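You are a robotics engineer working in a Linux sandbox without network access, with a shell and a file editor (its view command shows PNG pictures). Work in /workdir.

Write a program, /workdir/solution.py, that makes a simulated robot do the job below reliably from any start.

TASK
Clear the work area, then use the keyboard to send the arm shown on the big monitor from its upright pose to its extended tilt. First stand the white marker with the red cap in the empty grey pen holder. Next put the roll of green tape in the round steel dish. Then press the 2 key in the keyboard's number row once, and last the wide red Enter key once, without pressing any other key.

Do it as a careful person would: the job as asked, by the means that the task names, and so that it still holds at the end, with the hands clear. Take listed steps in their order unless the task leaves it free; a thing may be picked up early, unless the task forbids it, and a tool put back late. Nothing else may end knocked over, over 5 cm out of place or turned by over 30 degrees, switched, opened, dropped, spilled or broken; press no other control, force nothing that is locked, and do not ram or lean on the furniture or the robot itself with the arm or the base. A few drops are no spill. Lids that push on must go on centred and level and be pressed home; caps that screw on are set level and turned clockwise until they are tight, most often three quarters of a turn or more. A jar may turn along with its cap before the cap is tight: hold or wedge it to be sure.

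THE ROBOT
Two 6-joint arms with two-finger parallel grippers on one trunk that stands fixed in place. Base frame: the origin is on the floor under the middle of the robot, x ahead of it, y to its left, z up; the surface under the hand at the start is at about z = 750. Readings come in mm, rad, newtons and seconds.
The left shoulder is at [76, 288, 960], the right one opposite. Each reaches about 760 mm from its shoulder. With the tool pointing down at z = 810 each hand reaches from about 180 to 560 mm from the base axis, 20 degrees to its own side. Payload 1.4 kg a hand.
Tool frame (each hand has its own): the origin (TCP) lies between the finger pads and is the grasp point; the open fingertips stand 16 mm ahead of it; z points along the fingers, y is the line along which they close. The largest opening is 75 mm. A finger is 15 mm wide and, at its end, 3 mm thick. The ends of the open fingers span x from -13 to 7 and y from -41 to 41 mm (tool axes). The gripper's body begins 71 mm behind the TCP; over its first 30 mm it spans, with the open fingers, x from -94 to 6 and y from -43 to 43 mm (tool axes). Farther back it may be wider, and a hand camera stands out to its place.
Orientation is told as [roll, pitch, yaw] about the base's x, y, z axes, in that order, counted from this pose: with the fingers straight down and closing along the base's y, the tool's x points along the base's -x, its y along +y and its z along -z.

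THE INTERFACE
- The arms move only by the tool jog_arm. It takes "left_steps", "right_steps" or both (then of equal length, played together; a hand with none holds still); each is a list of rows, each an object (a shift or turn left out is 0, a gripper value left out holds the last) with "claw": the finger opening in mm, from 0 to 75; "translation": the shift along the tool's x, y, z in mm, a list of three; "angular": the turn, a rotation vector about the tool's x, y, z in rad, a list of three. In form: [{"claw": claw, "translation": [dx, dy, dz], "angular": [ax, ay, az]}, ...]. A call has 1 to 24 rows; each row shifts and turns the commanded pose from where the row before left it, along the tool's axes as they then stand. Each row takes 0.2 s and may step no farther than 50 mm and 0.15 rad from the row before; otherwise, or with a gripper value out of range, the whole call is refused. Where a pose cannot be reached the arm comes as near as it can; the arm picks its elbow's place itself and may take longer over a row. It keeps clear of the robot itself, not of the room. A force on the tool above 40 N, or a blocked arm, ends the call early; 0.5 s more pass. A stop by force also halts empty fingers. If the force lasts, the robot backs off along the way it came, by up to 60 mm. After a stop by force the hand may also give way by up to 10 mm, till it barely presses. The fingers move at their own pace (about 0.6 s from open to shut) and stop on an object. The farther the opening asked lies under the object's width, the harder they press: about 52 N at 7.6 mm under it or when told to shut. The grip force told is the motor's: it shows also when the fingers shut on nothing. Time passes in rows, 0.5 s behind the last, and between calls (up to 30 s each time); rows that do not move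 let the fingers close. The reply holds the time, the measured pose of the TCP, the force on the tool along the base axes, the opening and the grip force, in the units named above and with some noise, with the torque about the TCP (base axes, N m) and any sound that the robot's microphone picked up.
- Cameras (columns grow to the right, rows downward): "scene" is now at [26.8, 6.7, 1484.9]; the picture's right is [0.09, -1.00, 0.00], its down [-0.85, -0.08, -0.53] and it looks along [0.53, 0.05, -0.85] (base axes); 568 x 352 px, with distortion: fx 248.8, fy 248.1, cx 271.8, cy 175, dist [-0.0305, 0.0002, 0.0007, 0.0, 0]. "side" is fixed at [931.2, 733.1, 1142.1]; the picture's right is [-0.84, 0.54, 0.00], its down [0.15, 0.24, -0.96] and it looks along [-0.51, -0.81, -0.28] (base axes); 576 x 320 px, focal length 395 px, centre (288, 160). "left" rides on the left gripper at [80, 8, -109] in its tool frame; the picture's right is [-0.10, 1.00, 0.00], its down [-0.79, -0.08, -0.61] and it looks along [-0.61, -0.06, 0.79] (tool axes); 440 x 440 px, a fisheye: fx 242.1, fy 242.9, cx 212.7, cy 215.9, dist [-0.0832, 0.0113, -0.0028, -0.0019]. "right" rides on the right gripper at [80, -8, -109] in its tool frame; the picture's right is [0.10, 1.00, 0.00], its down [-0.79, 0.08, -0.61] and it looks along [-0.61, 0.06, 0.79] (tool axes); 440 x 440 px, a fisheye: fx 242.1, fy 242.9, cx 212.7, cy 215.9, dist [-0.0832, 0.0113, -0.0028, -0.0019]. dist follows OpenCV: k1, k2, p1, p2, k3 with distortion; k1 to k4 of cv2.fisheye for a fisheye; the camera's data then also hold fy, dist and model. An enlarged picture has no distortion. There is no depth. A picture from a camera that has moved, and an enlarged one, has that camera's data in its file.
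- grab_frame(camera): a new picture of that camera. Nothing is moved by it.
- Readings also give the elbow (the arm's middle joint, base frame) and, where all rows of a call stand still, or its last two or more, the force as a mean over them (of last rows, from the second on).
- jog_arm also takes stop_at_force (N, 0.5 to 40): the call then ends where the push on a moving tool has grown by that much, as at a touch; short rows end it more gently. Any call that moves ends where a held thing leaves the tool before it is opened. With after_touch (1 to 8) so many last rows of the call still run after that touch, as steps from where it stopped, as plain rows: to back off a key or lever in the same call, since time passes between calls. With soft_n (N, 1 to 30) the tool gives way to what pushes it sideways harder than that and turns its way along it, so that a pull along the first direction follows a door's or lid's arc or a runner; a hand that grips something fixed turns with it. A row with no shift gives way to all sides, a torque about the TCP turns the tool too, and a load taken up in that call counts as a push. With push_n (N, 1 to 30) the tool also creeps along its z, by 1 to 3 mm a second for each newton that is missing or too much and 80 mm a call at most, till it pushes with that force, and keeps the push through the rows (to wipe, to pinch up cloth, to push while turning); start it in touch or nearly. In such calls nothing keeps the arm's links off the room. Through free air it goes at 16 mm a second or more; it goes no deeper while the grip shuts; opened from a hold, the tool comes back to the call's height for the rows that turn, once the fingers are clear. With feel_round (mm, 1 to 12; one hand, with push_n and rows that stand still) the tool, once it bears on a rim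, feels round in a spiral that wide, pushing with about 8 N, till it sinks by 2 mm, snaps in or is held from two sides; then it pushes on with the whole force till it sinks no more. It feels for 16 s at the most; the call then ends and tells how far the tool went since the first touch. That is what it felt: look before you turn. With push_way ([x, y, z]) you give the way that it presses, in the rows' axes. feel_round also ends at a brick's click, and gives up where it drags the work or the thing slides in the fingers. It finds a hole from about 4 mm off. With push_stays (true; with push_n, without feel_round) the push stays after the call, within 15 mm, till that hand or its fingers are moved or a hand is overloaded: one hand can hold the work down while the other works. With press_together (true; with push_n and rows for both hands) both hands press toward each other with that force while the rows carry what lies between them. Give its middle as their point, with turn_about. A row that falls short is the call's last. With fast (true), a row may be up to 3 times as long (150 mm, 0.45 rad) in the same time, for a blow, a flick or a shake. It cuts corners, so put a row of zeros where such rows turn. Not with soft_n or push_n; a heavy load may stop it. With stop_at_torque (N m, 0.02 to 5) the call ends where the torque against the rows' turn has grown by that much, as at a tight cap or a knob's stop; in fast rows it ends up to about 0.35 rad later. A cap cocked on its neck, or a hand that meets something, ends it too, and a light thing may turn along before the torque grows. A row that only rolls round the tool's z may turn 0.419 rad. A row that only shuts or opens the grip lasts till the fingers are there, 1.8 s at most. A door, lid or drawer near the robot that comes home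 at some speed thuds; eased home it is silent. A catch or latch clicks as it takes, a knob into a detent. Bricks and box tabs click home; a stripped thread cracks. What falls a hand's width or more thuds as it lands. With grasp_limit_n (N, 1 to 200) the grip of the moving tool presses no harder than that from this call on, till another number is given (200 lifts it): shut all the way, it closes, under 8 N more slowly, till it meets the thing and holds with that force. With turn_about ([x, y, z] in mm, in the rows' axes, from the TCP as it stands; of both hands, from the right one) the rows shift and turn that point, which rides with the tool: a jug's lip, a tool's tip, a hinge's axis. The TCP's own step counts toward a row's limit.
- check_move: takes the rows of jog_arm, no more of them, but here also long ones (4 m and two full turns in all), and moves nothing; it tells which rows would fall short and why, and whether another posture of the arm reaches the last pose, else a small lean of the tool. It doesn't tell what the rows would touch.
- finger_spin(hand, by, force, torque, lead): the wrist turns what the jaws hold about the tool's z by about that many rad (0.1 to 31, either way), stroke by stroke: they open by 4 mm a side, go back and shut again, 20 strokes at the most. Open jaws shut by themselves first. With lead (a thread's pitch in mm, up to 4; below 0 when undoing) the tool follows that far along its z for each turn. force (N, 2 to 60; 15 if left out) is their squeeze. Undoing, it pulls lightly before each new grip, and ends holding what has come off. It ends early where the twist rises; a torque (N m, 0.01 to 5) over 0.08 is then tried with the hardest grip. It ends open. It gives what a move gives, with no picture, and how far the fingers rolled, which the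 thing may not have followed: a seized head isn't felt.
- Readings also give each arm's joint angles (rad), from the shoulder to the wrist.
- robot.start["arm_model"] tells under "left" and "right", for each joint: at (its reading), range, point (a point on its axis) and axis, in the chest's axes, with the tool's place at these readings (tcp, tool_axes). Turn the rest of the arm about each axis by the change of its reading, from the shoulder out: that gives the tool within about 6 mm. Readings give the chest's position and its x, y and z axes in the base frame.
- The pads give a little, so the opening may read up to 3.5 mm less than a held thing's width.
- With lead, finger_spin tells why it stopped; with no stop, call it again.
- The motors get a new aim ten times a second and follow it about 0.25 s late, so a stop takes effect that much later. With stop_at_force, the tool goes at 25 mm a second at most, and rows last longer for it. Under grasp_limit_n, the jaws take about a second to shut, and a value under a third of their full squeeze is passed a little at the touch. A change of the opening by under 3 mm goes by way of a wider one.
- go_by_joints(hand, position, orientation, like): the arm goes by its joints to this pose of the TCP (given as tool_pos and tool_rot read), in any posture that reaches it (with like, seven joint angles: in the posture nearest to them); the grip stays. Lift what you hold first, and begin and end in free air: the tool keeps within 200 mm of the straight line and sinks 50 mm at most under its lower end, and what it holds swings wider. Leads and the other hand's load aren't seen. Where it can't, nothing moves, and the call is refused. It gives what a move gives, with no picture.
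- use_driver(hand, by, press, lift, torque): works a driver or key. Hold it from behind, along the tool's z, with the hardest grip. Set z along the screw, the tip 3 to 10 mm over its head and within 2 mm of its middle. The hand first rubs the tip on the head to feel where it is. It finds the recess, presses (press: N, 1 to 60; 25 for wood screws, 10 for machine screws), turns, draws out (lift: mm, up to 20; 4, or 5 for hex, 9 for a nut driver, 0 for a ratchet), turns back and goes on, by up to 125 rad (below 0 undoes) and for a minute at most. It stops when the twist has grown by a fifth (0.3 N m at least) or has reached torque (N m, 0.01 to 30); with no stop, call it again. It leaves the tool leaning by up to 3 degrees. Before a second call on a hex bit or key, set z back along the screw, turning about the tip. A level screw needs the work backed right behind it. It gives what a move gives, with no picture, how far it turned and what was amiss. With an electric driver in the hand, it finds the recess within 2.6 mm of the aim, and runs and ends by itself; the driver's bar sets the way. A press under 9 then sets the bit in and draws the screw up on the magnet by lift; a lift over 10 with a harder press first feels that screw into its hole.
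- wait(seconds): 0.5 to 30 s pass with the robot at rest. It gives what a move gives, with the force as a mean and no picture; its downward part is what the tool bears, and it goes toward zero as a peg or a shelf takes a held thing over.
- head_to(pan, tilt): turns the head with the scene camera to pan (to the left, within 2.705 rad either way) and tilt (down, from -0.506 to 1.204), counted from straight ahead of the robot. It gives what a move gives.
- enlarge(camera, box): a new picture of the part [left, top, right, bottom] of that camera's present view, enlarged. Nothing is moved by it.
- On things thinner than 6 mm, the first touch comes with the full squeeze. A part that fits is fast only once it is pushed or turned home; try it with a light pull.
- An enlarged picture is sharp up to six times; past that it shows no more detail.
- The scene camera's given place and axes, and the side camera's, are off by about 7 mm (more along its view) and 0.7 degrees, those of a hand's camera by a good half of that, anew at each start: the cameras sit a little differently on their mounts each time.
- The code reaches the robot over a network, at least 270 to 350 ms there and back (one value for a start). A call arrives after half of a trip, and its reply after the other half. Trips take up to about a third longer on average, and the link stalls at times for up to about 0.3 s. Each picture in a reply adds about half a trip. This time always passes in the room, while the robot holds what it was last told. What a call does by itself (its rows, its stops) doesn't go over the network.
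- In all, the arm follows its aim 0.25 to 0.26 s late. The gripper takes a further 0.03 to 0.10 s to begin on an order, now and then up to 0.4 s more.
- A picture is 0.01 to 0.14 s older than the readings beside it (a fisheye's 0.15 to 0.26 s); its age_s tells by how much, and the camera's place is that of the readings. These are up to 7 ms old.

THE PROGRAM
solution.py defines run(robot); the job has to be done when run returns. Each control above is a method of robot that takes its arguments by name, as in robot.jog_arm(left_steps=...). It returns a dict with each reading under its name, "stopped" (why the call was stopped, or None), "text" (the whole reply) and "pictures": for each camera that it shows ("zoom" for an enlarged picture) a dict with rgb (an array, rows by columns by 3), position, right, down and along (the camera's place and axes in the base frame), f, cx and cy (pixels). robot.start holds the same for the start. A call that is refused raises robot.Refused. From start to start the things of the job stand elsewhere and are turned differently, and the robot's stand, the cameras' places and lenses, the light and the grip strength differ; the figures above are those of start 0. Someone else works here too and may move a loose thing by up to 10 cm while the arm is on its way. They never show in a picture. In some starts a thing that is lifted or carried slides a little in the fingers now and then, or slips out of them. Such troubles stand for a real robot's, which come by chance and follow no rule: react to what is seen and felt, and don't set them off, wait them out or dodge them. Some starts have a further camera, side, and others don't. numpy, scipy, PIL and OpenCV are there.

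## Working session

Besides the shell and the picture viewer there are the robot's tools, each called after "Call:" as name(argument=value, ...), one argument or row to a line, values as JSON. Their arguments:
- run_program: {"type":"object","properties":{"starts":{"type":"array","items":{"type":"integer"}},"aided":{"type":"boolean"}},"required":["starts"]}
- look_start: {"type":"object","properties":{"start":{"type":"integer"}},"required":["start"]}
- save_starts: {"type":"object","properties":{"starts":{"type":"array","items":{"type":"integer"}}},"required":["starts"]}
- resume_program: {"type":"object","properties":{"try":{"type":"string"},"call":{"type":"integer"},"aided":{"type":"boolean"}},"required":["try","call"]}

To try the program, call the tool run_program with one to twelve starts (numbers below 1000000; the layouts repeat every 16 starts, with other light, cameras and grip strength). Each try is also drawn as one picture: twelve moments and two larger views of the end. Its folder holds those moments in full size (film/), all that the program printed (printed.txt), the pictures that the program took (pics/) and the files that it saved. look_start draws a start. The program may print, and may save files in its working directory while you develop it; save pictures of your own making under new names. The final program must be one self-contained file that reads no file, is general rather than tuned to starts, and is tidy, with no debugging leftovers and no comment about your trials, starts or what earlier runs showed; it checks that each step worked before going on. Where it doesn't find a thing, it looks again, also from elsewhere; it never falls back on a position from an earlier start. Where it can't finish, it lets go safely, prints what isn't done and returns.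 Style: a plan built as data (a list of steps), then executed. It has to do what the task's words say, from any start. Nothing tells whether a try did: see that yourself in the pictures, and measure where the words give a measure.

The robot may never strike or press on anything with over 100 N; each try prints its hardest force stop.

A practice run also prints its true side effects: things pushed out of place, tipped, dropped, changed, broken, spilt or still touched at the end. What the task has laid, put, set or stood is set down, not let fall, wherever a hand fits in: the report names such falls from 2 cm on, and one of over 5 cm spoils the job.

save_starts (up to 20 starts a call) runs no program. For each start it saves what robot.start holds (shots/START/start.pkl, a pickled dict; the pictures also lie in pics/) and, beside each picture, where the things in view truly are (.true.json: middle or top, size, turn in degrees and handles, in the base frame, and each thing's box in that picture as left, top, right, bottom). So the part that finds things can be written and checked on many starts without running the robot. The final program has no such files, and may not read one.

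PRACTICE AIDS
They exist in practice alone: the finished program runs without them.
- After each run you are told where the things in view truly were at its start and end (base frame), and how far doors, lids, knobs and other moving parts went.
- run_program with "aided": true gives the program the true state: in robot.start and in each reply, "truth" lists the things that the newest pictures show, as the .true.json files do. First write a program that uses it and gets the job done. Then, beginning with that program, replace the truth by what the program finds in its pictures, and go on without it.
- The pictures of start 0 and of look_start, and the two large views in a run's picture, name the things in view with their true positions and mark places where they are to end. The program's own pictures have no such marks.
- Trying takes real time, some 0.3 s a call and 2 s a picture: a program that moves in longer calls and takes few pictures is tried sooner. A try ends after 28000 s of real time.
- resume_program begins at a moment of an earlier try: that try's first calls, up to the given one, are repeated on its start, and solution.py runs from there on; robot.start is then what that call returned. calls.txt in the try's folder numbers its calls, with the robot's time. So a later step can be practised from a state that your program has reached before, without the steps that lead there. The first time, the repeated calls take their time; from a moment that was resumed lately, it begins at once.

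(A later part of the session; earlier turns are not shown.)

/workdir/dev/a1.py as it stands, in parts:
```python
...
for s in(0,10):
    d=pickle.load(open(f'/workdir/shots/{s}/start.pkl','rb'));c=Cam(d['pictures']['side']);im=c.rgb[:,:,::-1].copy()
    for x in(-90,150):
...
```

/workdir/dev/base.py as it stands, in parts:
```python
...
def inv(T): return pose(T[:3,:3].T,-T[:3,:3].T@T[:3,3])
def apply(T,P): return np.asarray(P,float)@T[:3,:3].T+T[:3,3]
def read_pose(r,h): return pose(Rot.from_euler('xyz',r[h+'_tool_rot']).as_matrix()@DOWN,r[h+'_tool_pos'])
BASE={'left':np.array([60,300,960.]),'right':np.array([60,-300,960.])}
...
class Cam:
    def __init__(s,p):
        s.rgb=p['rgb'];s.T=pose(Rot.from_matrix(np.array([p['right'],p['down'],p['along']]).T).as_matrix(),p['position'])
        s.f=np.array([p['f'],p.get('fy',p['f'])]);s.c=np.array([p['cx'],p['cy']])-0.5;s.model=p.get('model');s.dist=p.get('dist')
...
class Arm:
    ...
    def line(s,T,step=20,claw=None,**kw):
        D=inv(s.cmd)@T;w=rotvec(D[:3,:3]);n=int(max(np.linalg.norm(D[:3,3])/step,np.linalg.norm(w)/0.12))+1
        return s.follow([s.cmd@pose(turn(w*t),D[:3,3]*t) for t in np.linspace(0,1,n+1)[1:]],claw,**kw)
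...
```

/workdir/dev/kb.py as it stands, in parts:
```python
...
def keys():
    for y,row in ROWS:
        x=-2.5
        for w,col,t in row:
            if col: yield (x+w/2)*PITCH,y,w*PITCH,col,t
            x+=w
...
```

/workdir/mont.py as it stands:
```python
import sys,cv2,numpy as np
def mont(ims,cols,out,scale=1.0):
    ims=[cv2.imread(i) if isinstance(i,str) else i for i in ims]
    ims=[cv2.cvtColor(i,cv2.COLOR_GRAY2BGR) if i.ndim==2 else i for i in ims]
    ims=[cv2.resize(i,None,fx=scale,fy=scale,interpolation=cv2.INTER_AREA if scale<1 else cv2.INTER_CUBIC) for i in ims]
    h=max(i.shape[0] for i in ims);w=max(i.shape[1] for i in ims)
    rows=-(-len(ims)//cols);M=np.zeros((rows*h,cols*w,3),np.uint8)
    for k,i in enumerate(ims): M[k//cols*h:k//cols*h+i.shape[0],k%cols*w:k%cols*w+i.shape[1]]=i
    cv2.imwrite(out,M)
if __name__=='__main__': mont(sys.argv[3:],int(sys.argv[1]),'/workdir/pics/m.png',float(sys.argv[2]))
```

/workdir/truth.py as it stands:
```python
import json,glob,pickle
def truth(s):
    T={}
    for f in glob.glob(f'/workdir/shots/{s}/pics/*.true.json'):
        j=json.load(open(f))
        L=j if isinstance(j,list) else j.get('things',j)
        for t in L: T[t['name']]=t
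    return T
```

View /workdir/pics/m.png

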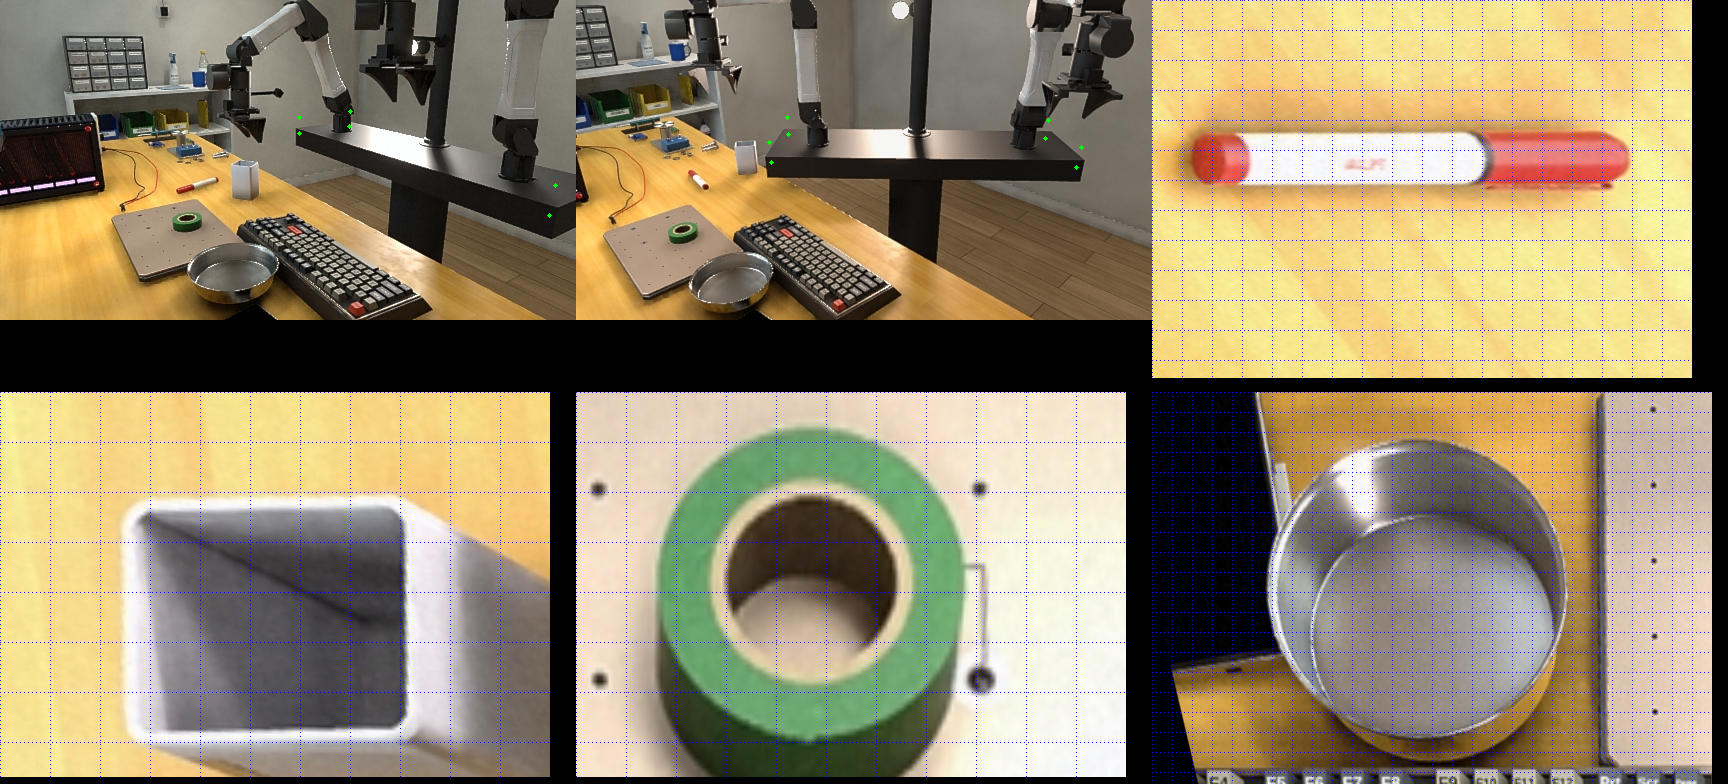

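```bash
cd /workdir; mkdir -p src; python3 - <<'E'
import sys,pickle; sys.path.insert(0,'/workdir/dev')
from base import *
d=pickle.load(open('shots/10/start.pkl','rb'));c=Cam(d['pictures']['side']);o=c.T[:3,3]
r=c.rays([(191,155),(508,160),(193,175),(505,181)])
for x in(160,170):print((o+r*((x-o[0])/r[:,:1])).round(0).tolist())
E
cat > src/a_geometry.py <<'E'
"""Stand the marker in the pen holder, put the tape in the dish, then press 2 and Enter.

The arms' readings are degrees off, so each arm is calibrated on the spot: its camera
reads the keyboard's legends and sees its own fingertips, and a Kalman filter holds the
errors of joints and cameras together with the places of the things. Grips and paths are
chosen against a collision model, and every step is checked in a picture.

Lengths are in mm, angles in rad, and poses are 4x4 matrices in the base frame.
"""
from dataclasses import dataclass
from typing import Callable

import cv2
import numpy as np
from scipy.optimize import least_squares
from scipy.spatial.transform import Rotation

DESK_Z = 750.0
X, Y, Z = np.eye(3)
TOOL_DOWN = np.diag([-1.0, 1.0, -1.0, 1.0])


class Setback(Exception):
    """An attempt went wrong; the step may be tried again."""


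class Unfinished(Exception):
    """The job cannot be carried on."""


# ---------------------------------------------------------------- geometry

def norm(v):
    return np.linalg.norm(v, axis=-1)


def unit(v):
    return v / (norm(v)[..., None] + 1e-12)


def vectors(x, y, z):
    return np.stack(np.broadcast_arrays(x, y, z), -1).astype(float)


def shift(offset):
    """The pose, or poses, of a pure translation."""
    pose = np.tile(np.eye(4), np.shape(offset)[:-1] + (1, 1))
    pose[..., :3, 3] = offset
    return pose


def turn(axis, angle=1.0):
    """The pose, or poses, of a turn by the rotation vector axis * angle."""
    vector = np.asarray(angle, float)[..., None] * axis
    pose = shift(np.zeros_like(vector))
    matrices = Rotation.from_rotvec(vector.reshape(-1, 3)).as_matrix()
    pose[..., :3, :3] = matrices.reshape(vector.shape + (3,))
    return pose


def nudge(x):
    """The pose of a shift x[:3] and a rotation vector x[3:]."""
    return shift(x[..., :3]) @ turn(x[..., 3:])


def inverse(pose):
    return np.linalg.inv(pose)


def rotation_vector(pose):
    return Rotation.from_matrix(pose[..., :3, :3]).as_rotvec()


def carry(pose, points):
    """Points moved by a pose, or a list of points moved by each of several poses."""
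    origin = pose[..., :3, 3]
    moved = np.asarray(points, float) @ np.swapaxes(pose[..., :3, :3], -1, -2)
    return moved + (origin if pose.ndim == 2 else origin[..., None, :])


def heading(pose):
    return np.arctan2(pose[1, 0], pose[0, 0])


def full_turn(count):
    return np.arange(count) * 2 * np.pi / count


def circle(radius, z, count=36):
    return vectors(radius * np.cos(full_turn(count)), radius * np.sin(full_turn(count)), z)


def grid(xs, ys, zs):
    return np.stack(np.meshgrid(xs, ys, zs), -1).reshape(-1, 3).astype(float)


def box_distance(points, low, high):
    beyond = np.maximum(np.subtract(low, points), np.subtract(points, high))
    return norm(np.maximum(beyond, 0)) + np.minimum(beyond.max(-1), 0)


def segment_distance(points, start, end):
    along = end - start
    share = ((points - start) * along).sum(-1) / (along * along).sum(-1)
    return norm(points - start - np.clip(share, 0, 1)[..., None] * along)


# ---------------------------------------------------------------- the robot's body

SIDES = {"left": 1, "right": -1}
JOINT_PLACES = np.array([(0, 0, 0), (20, 0, 0), (0, 0, 264), (-60, 0, 245), (0, 0, 74), (0, 0, 0)])
JOINT_AXES = np.array([Z, Y, Y, Y, X, Z])
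WRIST_TO_TCP = np.array([44.0, 0.0, 166.3])
JOINT_LOW = np.array([-2.4, -0.9, 0.58, -1.48, -1.42, -2.0])
JOINT_HIGH = np.array([2.4, 1.9, 2.8, 1.48, 1.42, 2.0])
SHELF = (-90, -445, 785), (175, 445, 855)
WIDE_OPEN = 75.0
PINCH = np.array([0.0, 0.0, 9.5])  # the point between the pads at which things are held


def arm_root(side):
    return np.array([60.0, 300.0 * SIDES[side], 960.0])


def link_poses(side, joints):
    """The poses of an arm's six links and, last, of its tool."""
    poses = [shift(arm_root(side))]
    for i in range(6):
        poses.append(poses[-1] @ shift(JOINT_PLACES[i]) @ turn(JOINT_AXES[i], joints[..., i]))
    return poses[1:] + [poses[-1] @ shift(WRIST_TO_TCP)]


def forward(side, joints):
    return link_poses(side, joints)[-1]


def solve_joints(side, tool):
    """Elbow-up joint angles for tool poses; NaN where they lie out of reach."""
    wrist = (tool @ shift(-WRIST_TO_TCP))[..., :3, 3] - arm_root(side)
    swing = np.arctan2(wrist[..., 1], wrist[..., 0])
    in_plane = turn(Z, -swing) @ tool
    yaw = -np.arcsin(np.clip(in_plane[..., 1, 2], -1, 1))
    pitch = np.arctan2(in_plane[..., 0, 2], in_plane[..., 2, 2]) % (2 * np.pi)
    rest = turn(X, -yaw) @ turn(Y, -pitch) @ in_plane
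    roll = np.arctan2(rest[..., 1, 0], rest[..., 0, 0])
    offset, upper, fore, last = norm(JOINT_PLACES[1:5])
    out = norm(wrist[..., :2]) - offset - last * np.sin(pitch)
    up = wrist[..., 2] - last * np.cos(pitch)
    cosine = (out ** 2 + up ** 2 - upper ** 2 - fore ** 2) / (2 * upper * fore)
    bend = np.arccos(np.where(np.abs(cosine) <= 1, cosine, np.nan))
    shoulder = np.arctan2(out, up) - np.arctan2(fore * np.sin(bend), upper + fore * cosine)
    elbow = bend - np.arctan2(JOINT_PLACES[3, 0], JOINT_PLACES[3, 2])
    return np.stack([swing, shoulder, elbow, pitch - shoulder - elbow, yaw, roll], -1)


def joint_room(joints):
    """How far each joint is from its nearer limit; negative where out of reach."""
    return np.nan_to_num(np.minimum(joints - JOINT_LOW, JOINT_HIGH - joints), nan=-1.0)


def balls(centres, radius):
    centres = np.reshape(centres, (-1, 3))
    return np.c_[centres, np.full(len(centres), float(radius))]


def body_parts(side, opening):
    """The arm as groups of balls: name -> (index into link_poses, rows of x, y, z, radius)."""
    finger = [(14.5, -5.5, 1.5), (6, -12, 2.5), (-4, -20, 3.5), (-14, -26, 6),
              (-28, -34, 9.5), (-46, -52, 13.5), (-62, -83, 13.5)]
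    parts = {name: (6, np.vstack([balls(grid(np.linspace(back, 7 - r, 3), sign * (opening / 2 + r), z), r)
                                  for z, back, r in finger]))
             for name, sign in (("finger", 1), ("thumb", -1))}
    lens = np.array([88, 9 * SIDES[side], -120])
    return {**parts,
            "camera": (6, np.vstack([balls(lens, 18), balls(lens * [(0.25, 0.25, 1), (0.6, 0.6, 1)], 10)])),
            "palm": (6, balls(grid([-78, -44, -10], [-27, 0, 27], -76), 19)),
            "motor": (6, np.vstack([balls(grid(-44, 0, [-110, -140, -170]), 33), balls([-84, 0, -100], 18)])),
            "wrist": (3, balls([(-66, 0, 74), (-20, 0, 20)], 47)),
            "forearm": (2, balls(grid(-55, 0, np.linspace(45, 245, 5)), 42)),
            "upper arm": (1, balls(grid(0, 0, np.linspace(0, 264, 6)), 48))}


E
cat > src/b_vision.py <<'E'
# ---------------------------------------------------------------- pictures

# Weights on log(red, green, blue) that tell a colour from its surroundings.
RED = np.array([1.0, -1.6, 0.6])
GREEN = np.array([-1.3, 1.3, 0.0])
GREY = np.array([-0.4, -0.6, 1.0])
DARK = np.array([-0.4, -0.4, -0.4])


def ramp(values, low, high):
    return np.clip((values - low) / (high - low), 0, 1).astype(np.float32)


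def is_red(logs):
    return ramp(logs @ RED, 0.25, 0.5) * ramp(logs[..., 0], 3.8, 4.2)


def is_green(logs):
    return ramp(logs @ GREEN, 0.12, 0.35) * ramp(logs[..., 1] - logs[..., 2], 0.08, 0.22)


def is_grey(logs):
    return ramp(logs @ GREY, -0.55, -0.25) * ramp(logs.mean(-1), 3.4, 3.9)


def is_wood(logs):
    return ramp(logs @ GREY, -0.25, -0.45) * (1 - is_red(logs)) * (1 - is_green(logs))


def stated_pose(picture):
    axes = np.transpose([picture["right"], picture["down"], picture["along"]])
    return shift(picture["position"]) @ turn(Rotation.from_matrix(axes).as_rotvec())


class View:
    """A picture with its lens; locate() gives the camera's pose as now believed."""

    def __init__(self, picture, camera, locate):
        self.camera, self.locate, self.pose = camera, locate, locate()
        self.rgb = np.asarray(picture["rgb"], np.float32)
        self.logs = np.log(cv2.GaussianBlur(self.rgb, (0, 0), 0.8) + 15)
        self.focal = np.array([picture["f"], picture.get("fy", picture["f"])])
        self.centre = np.array([picture["cx"], picture["cy"]]) - 0.5
        self.fisheye = picture.get("model") == "fisheye"
        self.dist = picture.get("dist")
        self.clear = np.zeros(self.rgb.shape[:2], np.float32)
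        self.clear[2:-2, 2:-2] = 1
        if self.fisheye:
            rows, columns = np.indices(self.clear.shape)
            self.clear[np.hypot(columns - self.centre[0], rows - self.centre[1]) > 0.98 * self.focal[0]] = 0

    @property
    def eye(self):
        return self.pose[:3, 3]

    def pixels(self, points):
        local = carry(inverse(self.pose), points)
        if self.fisheye:
            off_axis = norm(local[..., :2]) + 1e-9
            angle = np.arctan2(off_axis, local[..., 2])
            gain = np.polyval([*self.dist[::-1], 1], np.minimum(angle, 1.25) ** 2)
            return local[..., :2] * (angle * gain / off_axis)[..., None] * self.focal + self.centre
        flat = local[..., :2] / np.maximum(local[..., 2:], 10)
        if self.dist is not None:
            k1, k2, p1, p2, k3 = self.dist
            near = np.clip(flat, -2, 2)
            r2 = (near ** 2).sum(-1, keepdims=True)
            flat = flat * (np.polyval([k3, k2, k1, 1], r2) + 2 * near @ [[p2], [p1]]) + r2 * [p2, p1]
        return flat * self.focal + self.centre

    def rays(self, pixels):
        """Directions through pixels of an enlarged picture, which has no distortion."""
        flat = (np.asarray(pixels) - self.centre) / self.focal
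        return unit(vectors(flat[..., 0], flat[..., 1], 1)) @ self.pose[:3, :3].T

    def scale(self, point):
        """Pixels per mm at a point."""
        return self.focal[0] / norm(point - self.eye)

    def sample(self, image, points):
        return read_pixels(image, self.pixels(points))

    def shows(self, points):
        return self.sample(self.clear, points) > 0.99

    def hide(self, points):
        """Marks the convex outline of the points as blocking the view."""
        points = points[carry(inverse(self.pose), points)[:, 2] > 10]
        if len(points) > 2:
            cv2.fillConvexPoly(self.clear, cv2.convexHull(self.pixels(points).astype(np.int32)), 0)


def read_pixels(image, pixels):
    where = pixels.astype(np.float32).reshape(len(pixels), -1, 2)
    values = cv2.remap(image, where, None, cv2.INTER_LINEAR, borderMode=cv2.BORDER_REPLICATE)
    return values.reshape(pixels.shape[:-1] + image.shape[2:])


def peak_offset(before, peak, after):
    """Where a parabola through three equally spaced values has its top."""
    return np.clip(0.5 * (before - after) / (before + after - 2 * peak - 1e-9), -0.5, 0.5)


def find_spots(view, colour, z, rings, around, radius, count):
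    """Points at height z where a colour fills the ring rings[:2] but not rings[2:], best first."""
    cell = 3.0
    steps = np.arange(-radius - rings[3], radius + rings[3], cell)
    plane = vectors(around[0] + steps[:, None], around[1] + steps, z)
    chart = view.sample(colour(view.logs) * view.clear, plane)
    span = np.arange(-(rings[3] // cell), rings[3] // cell + 1) * cell
    distance = np.hypot(span[:, None], span)
    inner, outer = ((low <= distance) & (distance <= high) for low, high in (rings[:2], rings[2:]))
    score = cv2.filter2D(chart, -1, inner / inner.sum() - outer / outer.sum())
    score[np.hypot(steps[:, None], steps) > radius] = 0
    spots = []
    while len(spots) < count and score.max() > 0.15:
        row, column = np.unravel_index(score.argmax(), score.shape)
        spots.append(plane[row, column])
        cv2.circle(score, (int(column), int(row)), int(35 / cell), 0, -1)
    return spots


# ---------------------------------------------------------------- the loose things

MARKER_HALF, MARKER_RADIUS, CAP_FROM, PLUG_TO = 67.5, 8.7, 22.5, -58.5
HOLDER_HALF = np.array([29.7, 24.8, 47.0])
TAPE_RADIUS, TAPE_HALF, CORE_RADIUS = 31.0, 9.5, 20.0
DISH_RADIUS, DISH_FLOOR_RADIUS, DISH_HEIGHT = 73.5, 63.0, 41.5
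FLOOR_THICKNESS = 3.0


def silhouette(corners, eye):
    """The closed line that bounds a convex body around the origin as seen from the eye."""
    ahead = unit(-eye)
    across = np.linalg.svd(ahead[None])[2][1:]
    flat = (corners - eye) @ across.T / ((corners - eye) @ ahead)[:, None]
    return closed(corners[cv2.convexHull(flat.astype(np.float32), returnPoints=False).ravel()])


def closed(line):
    return np.vstack([line, line[:1]])


def border(line, inside, colour, count):
    """Samples of a colour border: rows of place, next place, a point inside and its colour."""
    run = np.r_[0, np.cumsum(norm(np.diff(line, axis=0)))]
    marks = (np.arange(count) + 0.5) * run[-1] / count
    places = [np.transpose([np.interp(marks + step, run, part) for part in line.T]) for step in (0, 0.5)]
    return np.stack(np.broadcast_arrays(*places, inside, colour), 1)


def rounded_box(half, radius, z):
    arc = carry(turn(Z, np.pi / 16), circle(radius, z, 16))
    return arc + np.sign(arc) * [half[0] - radius, half[1] - radius, 0]


def marker_borders(eye):
    ring = circle(MARKER_RADIUS, 0, 16)[:, ::-1]
    ends = np.vstack([ring * size + X * sign * (MARKER_HALF - back)
                      for sign in (1, -1) for size, back in ((1, 2), (0.8, 0))])
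    outline = border(silhouette(ends, eye), np.zeros(3), RED, 76)
    barrel = (PLUG_TO < outline[:, 0, 0]) & (outline[:, 0, 0] < CAP_FROM)
    outline[barrel, 3] = GREY
    facing = np.arctan2(eye[2], eye[1]) + np.linspace(-0.9, 0.9, 7)
    arc = MARKER_RADIUS * vectors(0, np.cos(facing), np.sin(facing))
    seams = [border(arc + X * x, X * np.sign(x) * 90, RED, 7) for x in (CAP_FROM, PLUG_TO)]
    return np.concatenate([outline, *seams])


def holder_borders(eye):
    top = HOLDER_HALF[2]
    body = np.vstack([rounded_box(HOLDER_HALF, 6, z) for z in (top, -top)])
    mouth = closed(rounded_box(HOLDER_HALF - 2.8, 3.5, top))
    return np.concatenate([border(silhouette(body, eye), np.zeros(3), GREY, 60), border(mouth, Z * top, DARK, 40)])


def tape_borders(eye):
    body = np.vstack([circle(TAPE_RADIUS, z) for z in (TAPE_HALF, -TAPE_HALF)])
    face = np.copysign(TAPE_HALF, eye[2])
    return np.concatenate([border(silhouette(body, eye), np.zeros(3), GREEN, 54),
                           border(closed(circle(CORE_RADIUS, face)), Z * face, -GREEN, 26)])


def dish_borders(eye):
    return border(closed(circle(DISH_RADIUS, 0, 72)), np.zeros(3), GREY, 80)


@dataclass(frozen=True, eq=False)
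class Thing:
    """What a loose thing looks like. Its origin is its middle; the dish's lies in its rim."""
    name: str
    height: float       # of the origin over the surface that it rests on
    borders: Callable   # its colour borders, given the eye in its own frame
    colour: Callable    # the colour by which it is spotted ...
    spot: tuple         # ... at this point of it ...
    rings: tuple        # ... with these radii for find_spots
    headings: tuple     # the turns from which its outline is fitted
    size: float         # the radius of a ball that holds it
    least_match: float  # the share of its borders that must be seen


MARKER = Thing("marker", 9.0, marker_borders, is_red, (45, 0, 0), (0, 11, 27, 36), tuple(full_turn(24)), 70, 0.55)
HOLDER = Thing("pen holder", HOLDER_HALF[2], holder_borders, is_grey, (0, 0, 8), (0, 34, 52, 66),
               tuple(full_turn(6) / 2), 62, 0.6)
TAPE = Thing("tape", TAPE_HALF, tape_borders, is_green, (0, 0, 4), (19, 32, 40, 48), (0,), 35, 0.6)
DISH = Thing("dish", DISH_HEIGHT, dish_borders, is_grey, (0, 0, 0), (58, 72, 76, 84), (0,), 78, 0.5)


def trace_borders(view, thing, pose, reach):
    """Seeks each border of a thing within reach pixels of where the pose puts it.

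    Gives the visible samples with their normals in the picture, where along these the
    border was seen and how clearly, and the share of the samples that is visible.
    """
    samples = thing.borders(carry(inverse(pose), view.eye))
    here, onward, inside = np.swapaxes(view.pixels(carry(pose, samples[:, :3])), 0, 1)
    normals = unit(onward - here)[:, ::-1] * [1, -1]
    normals *= np.sign(((here - inside) * normals).sum(1))[:, None]
    steps = np.arange(-reach - 2.5, reach + 3)
    lines = here[:, None] + steps[:, None] * normals[:, None]
    clear = read_pixels(view.clear, lines) > 0.99
    clear = clear[:, :-3] & clear[:, 3:]
    logs = read_pixels(view.logs, lines)
    change = logs[:, :-3] - logs[:, 3:]
    contrast = ((change * samples[:, None, 3]).sum(2) + 0.1 * norm(change)) * clear
    offsets = np.arange(-reach, reach + 1)
    best = (contrast[:, 1:-1] * (1 - 0.3 * (offsets / reach) ** 2)).argmax(1)
    before, peak, after = (contrast[np.arange(len(best)), best + i] for i in range(3))
    seen_at = (here * normals).sum(1) + offsets[best] + peak_offset(before, peak, after)
    shown = clear[:, reach + 1]
    return samples[shown, 0], normals[shown], seen_at[shown], ramp(peak[shown], 0.06, 0.16), shown.mean()


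def fit_outline(view, thing, start, frame, slack, reaches=(12, 8, 5, 3, 3), least_shown=0.45):
    """Moves a thing by a nudge in the frame, of about slack, till it fits the picture.

    Gives the pose and the share of the visible borders that agree with it.
    """
    def posed(x):
        return frame @ nudge(x * slack) @ inverse(frame) @ start

    scale = view.scale(start[:3, 3])
    x, match = np.zeros(6), 0.0
    for reach in reaches:
        reach = max(4, round(reach * scale))
        points, normals, seen_at, clarity, shown = trace_borders(view, thing, posed(x), reach)
        if shown < least_shown:
            return start, 0.0
        trials = x + 0.01 * np.vstack([np.zeros(6), np.eye(6)])
        drawn_at = (view.pixels(carry(posed(trials), points)) * normals).sum(-1)
        slopes = (drawn_at[1:] - drawn_at[0]).T / 0.01
        target = seen_at - drawn_at[0] + slopes @ x
        for tolerance in reach * np.array([1, 0.5, 0.3, 0.2]):
            weighted = slopes.T * clarity / (1 + ((target - slopes @ x) / tolerance) ** 2) ** 2
            x = np.linalg.solve(weighted @ slopes + np.eye(6) * (reach / 2) ** 2, weighted @ target)
        match = np.mean(clarity * (np.abs(target - slopes @ x) < max(1.3, scale)))
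    return posed(x), match if np.abs(x).max() < 4 else 0.0


def find_resting(view, thing, around, radius, surface_z=DESK_Z):
    """The pose of a thing that rests within radius of a point, or None."""
    slack = np.array([20, 20, 12, 0, 0, 0.3])
    z = surface_z + thing.height + thing.spot[2]
    fits = []
    for spot in find_spots(view, thing.colour, z, thing.rings, around, radius, 4):
        starts = shift(spot) @ turn(Z, thing.headings) @ shift(np.negative(thing.spot))
        rough = [fit_outline(view, thing, start, start, slack, (16, 10, 6)) for start in starts]
        rough.sort(key=lambda fit: -fit[1])
        fits += [fit_outline(view, thing, pose, pose, slack) for pose, _ in rough[:3]]
        if max(match for _, match in fits) > thing.least_match + 0.2:
            break
    fits = [(pose, match) for pose, match in fits
            if match >= thing.least_match and abs(pose[2, 3] - surface_z - thing.height) < 45]
    return max(fits, key=lambda fit: fit[1])[0] if fits else None


# ---------------------------------------------------------------- the keyboard

# The keyboard's frame lies on the floor under the 2 key, x along the rows, y to the back.
KEY_PITCH = 19.0
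KEYBOARD_BOX = (-64, -116, 700), (316, 43, 794)
CHART_CORNER, CHART_SIZE = np.array([-70, 50]), np.array([390, 150])
BEIGE, SLATE, SCARLET = (160, 150, 135), (75, 75, 80), (235, 75, 55)


def key_run(colour, legends, width=1.0):
    return [(legend.strip("_"), width, colour) for legend in legends.split()]


def key_gap(width):
    return [("", width, None)]


KEY_ROWS = [
    (-76, 785.0, key_run(SLATE, "Ctrl Fn Alt", 1.25) + key_run(BEIGE, "_", 6.25)
     + key_run(SLATE, "Alt Sys Menu Ctrl", 1.25) + key_gap(0.25) + key_run(SLATE, "Left Down Right")),
    (-57, 785.8, key_run(SLATE, "Shift", 2.25) + key_run(BEIGE, "Z X C V B N M _ _ _")
     + key_run(SLATE, "Shift", 2.75) + key_gap(1.25) + key_run(SLATE, "Up")),
    (-38, 787.0, key_run(SLATE, "Caps", 1.75) + key_run(BEIGE, "A S D F G H J K L _ _")
     + key_run(SCARLET, "Enter", 2.25)),
    (-19, 788.8, key_run(SLATE, "Tab", 1.5) + key_run(BEIGE, "Q W E R T Y U I O P _ _")
     + key_run(SLATE, "_", 1.5) + key_gap(0.25) + key_run(SLATE, "Del End PgDn")),
    (0, 790.8, key_run(BEIGE, "_ 1 2 3 4 5 6 7 8 9 0 _ _") + key_run(SLATE, "Back", 2)
     + key_gap(0.25) + key_run(SLATE, "Ins Home PgUp")),
    (24.7, 792.8, key_run(SCARLET, "Esc") + key_gap(1) + key_run(BEIGE, "F1 F2 F3 F4") + key_gap(0.5)
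     + key_run(SLATE, "F5 F6 F7 F8") + key_gap(0.5) + key_run(BEIGE, "F9 F10 F11 F12")
     + key_gap(0.25) + key_run(SLATE, "Prt Scr Pause")),
]


def list_keys():
    """Yields each key's legend, the middle of its top, its width and its colour."""
    for y, z, row in KEY_ROWS:
        left = -2.5
        for legend, width, colour in row:
            if colour:
                yield legend, np.array([(left + width / 2) * KEY_PITCH, y, z]), width * KEY_PITCH, colour
            left += width


KEY_TOPS = {legend: top for legend, top, _, _ in list_keys()}
LETTER_KEYS = np.array([top for legend, top, _, _ in list_keys() if len(legend) == 1])
LEGIBLE_KEYS = np.array([top for legend, top, width, _ in list_keys() if 0 < len(legend) <= width / 5.5])


def on_keys(x, y):
    return vectors(x, y, np.interp(y, [row[0] for row in KEY_ROWS], [row[1] for row in KEY_ROWS]))


def chart_window(top, half, detail, margin=0):
    """The slice around a key in a chart of the keyboard with detail pixels per mm."""
    left, upper = np.round(((top[:2] - CHART_CORNER) * [1, -1] - half) * detail).astype(int)
    width, height = np.round(2 * (np.array(half) + margin) * detail).astype(int)
    return np.s_[upper:upper + height, left:left + width]


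def draw_keyboard(detail=8):
    chart = np.full((*CHART_SIZE[::-1] * detail, 3), 25, np.float32)
    for legend, top, width, colour in list_keys():
        chart[chart_window(top, (width / 2 - 1, 8.5), detail)] = np.multiply(colour, 0.5)
        chart[chart_window(top, (width / 2 - 3.3, 6.5), detail)] = colour
        if legend:
            ink = np.zeros((200, 700), np.uint8)
            cv2.putText(ink, legend, (20, 130), cv2.FONT_HERSHEY_SIMPLEX, 4, 255, 17, cv2.LINE_AA)
            x, y, w, h = cv2.boundingRect(ink)
            room = (8.2, 8.2) if len(legend) == 1 else (0.53 * width, 7)
            half = np.round(min(room[0] / w, room[1] / h) * np.array([w, h]) * detail / 2).astype(int)
            ink = cv2.resize(ink[y:y + h, x:x + w], (2 * half).tolist(), interpolation=cv2.INTER_AREA)
            patch = chart[chart_window(top, half / detail, detail)]
            patch += ink[..., None] / 255 * ((200 if colour == SLATE else 40) - patch)
    return chart


def key_pattern(chart, detail):
    shade = cv2.GaussianBlur(chart @ np.float32([0.63, 0.04, 0.33]), (0, 0), 0.6 * detail)
    return shade - cv2.GaussianBlur(shade, (0, 0), 6 * detail)


class KeyboardFinder:
    """Finds the keyboard in pictures by comparing them with a drawing of its keys."""

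    def __init__(self):
        drawing = draw_keyboard()
        charts = {detail: cv2.resize(drawing, (CHART_SIZE * detail).tolist(), interpolation=cv2.INTER_AREA)
                  for detail in (1, 2)}
        self.patterns = {detail: key_pattern(chart, detail) for detail, chart in charts.items()}
        coarse = np.s_[18:136:8, 24:368:8]
        self.coarse_points = self.chart_points(1, 0)[coarse].reshape(-1, 3)
        self.coarse_colours = cv2.GaussianBlur(charts[1], (0, 0), 6)[coarse].reshape(-1, 3)

    @staticmethod
    def chart_points(detail, margin):
        x, y = ((np.arange((size + 2 * margin) * detail) + 0.5) / detail - margin for size in CHART_SIZE)
        return on_keys(CHART_CORNER[0] + x, CHART_CORNER[1] - y[:, None])

    def guesses(self, view):
        """Rough poses of the keyboard, best first, taking each red spot for the Enter key."""
        def signature(colours):
            shade, redness = colours.mean(-1), colours[..., 0] - 1.6 * colours[..., 1] + 0.6 * colours[..., 2]
            return unit(np.concatenate([part - part.mean(-1, keepdims=True) for part in (shade, 2 * redness)], -1))

        enter = KEY_TOPS["Enter"]
        scored = []
        for spot in find_spots(view, is_red, enter[2], (0, 10, 27, 36), np.zeros(2), 1000, 10):
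            blurred = cv2.GaussianBlur(view.rgb, (0, 0), 5 * view.scale(spot))
            spots = spot + grid([-6, 0, 6], [-6, 0, 6], 0)
            poses = (shift(spots)[:, None] @ turn(Z, full_turn(120)) @ shift(-enter)).reshape(-1, 4, 4)
            likeness = signature(view.sample(blurred, carry(poses, self.coarse_points))) @ signature(self.coarse_colours)
            scored.append((likeness.max(), poses[likeness.argmax()]))
        return [pose for likeness, pose in sorted(scored, key=lambda pair: -pair[0])[:2] if likeness > 0.45]

    def pattern_seen(self, view, pose, detail, margin):
        return key_pattern(view.sample(view.rgb, carry(pose, self.chart_points(detail, margin))), detail)

    def match_keys(self, view, pose, detail, margin, half, least):
        """Pairs key tops with the places, in the keyboard's frame, at which they appear."""
        seen = self.pattern_seen(view, pose, detail, margin)
        pairs = []
        for top in LEGIBLE_KEYS[view.shows(carry(pose, LEGIBLE_KEYS))]:
            score = cv2.matchTemplate(seen[chart_window(top, half, detail, margin)],
                                      self.patterns[detail][chart_window(top, half, detail)], cv2.TM_CCOEFF_NORMED)
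            row, column = np.unravel_index(score.argmax(), score.shape)
            if score.max() > least and 0 < min(row, column) and max(row, column) < len(score) - 1:
                right = (column + peak_offset(*score[row, column - 1:column + 2])) / detail - margin
                down = (row + peak_offset(*score[row - 1:row + 2, column])) / detail - margin
                pairs.append((top, on_keys(top[0] + right, top[1] - down)))
        return np.reshape(pairs, (-1, 2, 3)).swapaxes(0, 1)

    def legends_agree(self, view, pose):
        """Whether most letters look more like their own legend than like the others."""
        seen = self.pattern_seen(view, pose, 2, 0)
        found, drawn = (np.array([pattern[chart_window(top, (5, 5), 2)].ravel() for top in LETTER_KEYS])
                        for pattern in (seen, self.patterns[2]))
        likeness = unit(found - found.mean(1, keepdims=True)) @ unit(drawn - drawn.mean(1, keepdims=True)).T
        read = (likeness > np.diag(likeness)[:, None]).sum(1) < 2
        shown = view.shows(carry(pose, LETTER_KEYS))
        return (read & shown).sum() >= max(6, 0.45 * shown.sum())

    def track(self, view, start, doubt):
        """Key tops and the directions in which the camera sees them, with the keyboard's pose.

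        The start may be off by doubt mm. Gives None unless the legends confirm the fit.
        """
        def posed(x):
            return view.pose @ nudge(x * [20, 20, 20, 0.1, 0.1, 0.1]) @ inverse(view.pose) @ start

        def misfit(x):
            return np.r_[(unit(carry(posed(x), tops) - view.eye) - rays).ravel() * 2 * view.focal[0], x]

        x = np.zeros(6)
        for stage in ((1, doubt, (22, 15), 0.4), (1, 8, (15, 12), 0.4), (2, 3, (6, 6), 0.5), (2, 2, (6, 6), 0.6)):
            tops, places = self.match_keys(view, posed(x), *stage)
            if len(tops) < 10:
                return None
            agree = cv2.findHomography(tops[:, :2].copy(), places[:, :2].copy(), cv2.RANSAC, 2.5)[1].ravel() > 0
            if agree.sum() < 8:
                return None
            tops, rays = tops[agree], unit(carry(posed(x), places[agree]) - view.eye)
            x = least_squares(misfit, x, loss="soft_l1").x
        return (tops, rays @ view.pose[:3, :3], posed(x)) if self.legends_agree(view, posed(x)) else None


E
cat > dev/t_find.py <<'E'
import sys,pickle,time
sys.path.insert(0,'/workdir')
exec(open('/workdir/src/a_geometry.py').read()+open('/workdir/src/b_vision.py').read())
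from truth import truth
from mont import mont
np.set_printoptions(precision=1,suppress=True,linewidth=170)
def rp(r,h): return shift(r[h+'_tool_pos'])@turn(Rotation.from_euler('xyz',r[h+'_tool_rot']).as_rotvec())@TOOL_DOWN
def overlay(v,thing,T,pad=1.3):
    c=v.pixels(T[:3,3]);r=thing.size*v.scale(T[:3,3])*pad;k=100/r
    M=np.array([[k,0,100-k*c[0]],[0,k,100-k*c[1]]]);im=cv2.warpAffine((v.rgb*(.6+.4*v.clear[...,None])).astype(np.uint8)[:,:,::-1].copy(),M,(200,200))
    for p in v.pixels(carry(T,thing.borders(carry(inverse(T),v.eye))[:,0])): cv2.circle(im,tuple(((p-c)*k+100).round().astype(int).tolist()),0,(255,0,0),-1)
    return im
SPH=unit(grid([-1,0,1],[-1,0,1],[-1,0,1]))
if __name__=='__main__':
  ims=[]
  for s in range(int(sys.argv[1]),int(sys.argv[2])):
    d=pickle.load(open(f'/workdir/shots/{s}/start.pkl','rb'));Tr=truth(s);o=[]
    for cam in('right','left','scene'):
        p=d['pictures'][cam];v=View(p,cam,lambda:stated_pose(p))
        for h in SIDES:
            L=link_poses(h,solve_joints(h,rp(d,h)))
            for n,(i,b) in body_parts(h,75).items():
                if not(n=='camera' and h==cam): v.hide(carry(L[i],(b[:,None,:3]+b[:,None,3:]*SPH).reshape(-1,3)))
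        for th,n in((MARKER,'marker pen'),(HOLDER,'pen holder'),(TAPE,'insulating tape'),(DISH,'steel parts dish')):
            t=Tr[n];T=shift([*t['centre'][:2],t['foot_top_z'][0]+th.height])@turn(Z,np.radians(t['yaw']))
            if cam=='scene':
                sp=find_spots(v,th.colour,DESK_Z+th.height+th.spot[2],th.rings,(0,0),950,8);e=[norm(x-carry(T,th.spot)) for x in sp]
                vis=trace_borders(v,th,T,4)[4]
                if vis>.7: o.append(f"S-{n[:3]}#{np.argmin(e) if e and min(e)<35 else 'X'}")
                continue
            if trace_borders(v,th,T,4)[4]<.7 or norm(T[:3,3]-v.eye)>450: continue
            t0=time.time();F=find_resting(v,th,T[:3,3],120,t['foot_top_z'][0]);dt=time.time()-t0
            m=fit_outline(v,th,T if F is None else F,T if F is None else F,np.array([20,20,12,0,0,.3]))
            o.append(f"{cam[0]}-{n[:3]} {m[1]:.2f} "+('NONE' if F is None else str((F-T)[:3,3].round().astype(int))))
            im=overlay(v,th,m[0]);cv2.putText(im,f'{s} {m[1]:.2f}'+(' NONE' if F is None else ''),(2,12),0,.45,(0,0,255));ims.append(im)
    print(s,'; '.join(o))
  mont(ims,9,'/workdir/pics/m.png')
E
time python3 dev/t_find.py 0 20
```

```text
[[160.0, -426.0, 861.0], [160.0, 429.0, 861.0], [160.0, -426.0, 800.0], [160.0, 433.0, 799.0]]
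[[170.0, -423.0, 865.0], [170.0, 424.0, 865.0], [170.0, -423.0, 805.0], [170.0, 428.0, 803.0]]
0 r-mar 0.94 [-9  7 -5]; S-pen#0; S-ins#0
1 S-mar#1; S-pen#1; S-ins#0; S-ste#0
2 S-mar#1; S-pen#2; S-ins#0
3 r-mar 0.98 [10 -4  0]; r-pen 0.40 NONE; S-mar#X; S-pen#0; S-ins#0
4 r-pen 0.74 [-1 -2  4]; S-mar#0; S-pen#0; S-ins#0
5 r-mar 0.98 [-1 -6  8]; S-mar#1; S-pen#1; S-ins#0; S-ste#0
6 r-pen 0.71 [11  6  2]; l-ste 0.91 [7 5 7]; S-mar#2; S-ins#0; S-ste#0
7 S-mar#2; S-pen#0; S-ins#0; S-ste#0
8 r-mar 0.89 [5 2 4]; r-pen 0.48 NONE; S-mar#1; S-pen#0; S-ins#0; S-ste#0
9 r-mar 0.93 [2 2 3]; r-pen 0.60 [-1  1 -6]; S-pen#1; S-ins#0
10 r-mar 1.00 [-12   2  -3]; r-pen 0.62 [-13   2   7]; S-ins#0; S-ste#0
11 r-mar 0.89 [-9  1  6]; r-pen 0.83 [-9 -2 10]; S-mar#0; S-pen#2; S-ins#1
12 r-mar 0.85 [-6  3  9]; r-pen 0.64 [-2 11  4]; S-mar#0; S-pen#0; S-ins#0
13 r-pen 0.65 [-1  2  6]; S-mar#1; S-pen#1; S-ins#0
14 r-mar 0.94 [-1 -1  1]; r-pen 0.95 [-1  2 -3]; S-mar#1; S-ins#0; S-ste#0
15 r-pen 0.60 [-7  4 -8]; S-pen#0; S-ins#0; S-ste#0
16 S-mar#1; S-pen#4; S-ins#X; S-ste#0
17 r-pen 0.93 [ 6 -1 -2]; S-mar#1; S-ins#0
18 S-mar#1; S-pen#2; S-ins#0
19 r-mar 0.96 [ 8  3 -1]; r-pen 0.38 NONE; S-mar#1; S-pen#0; S-ins#1; S-ste#0
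real	0m7.280s
user	0m6.965s
sys	0m0.545s
```

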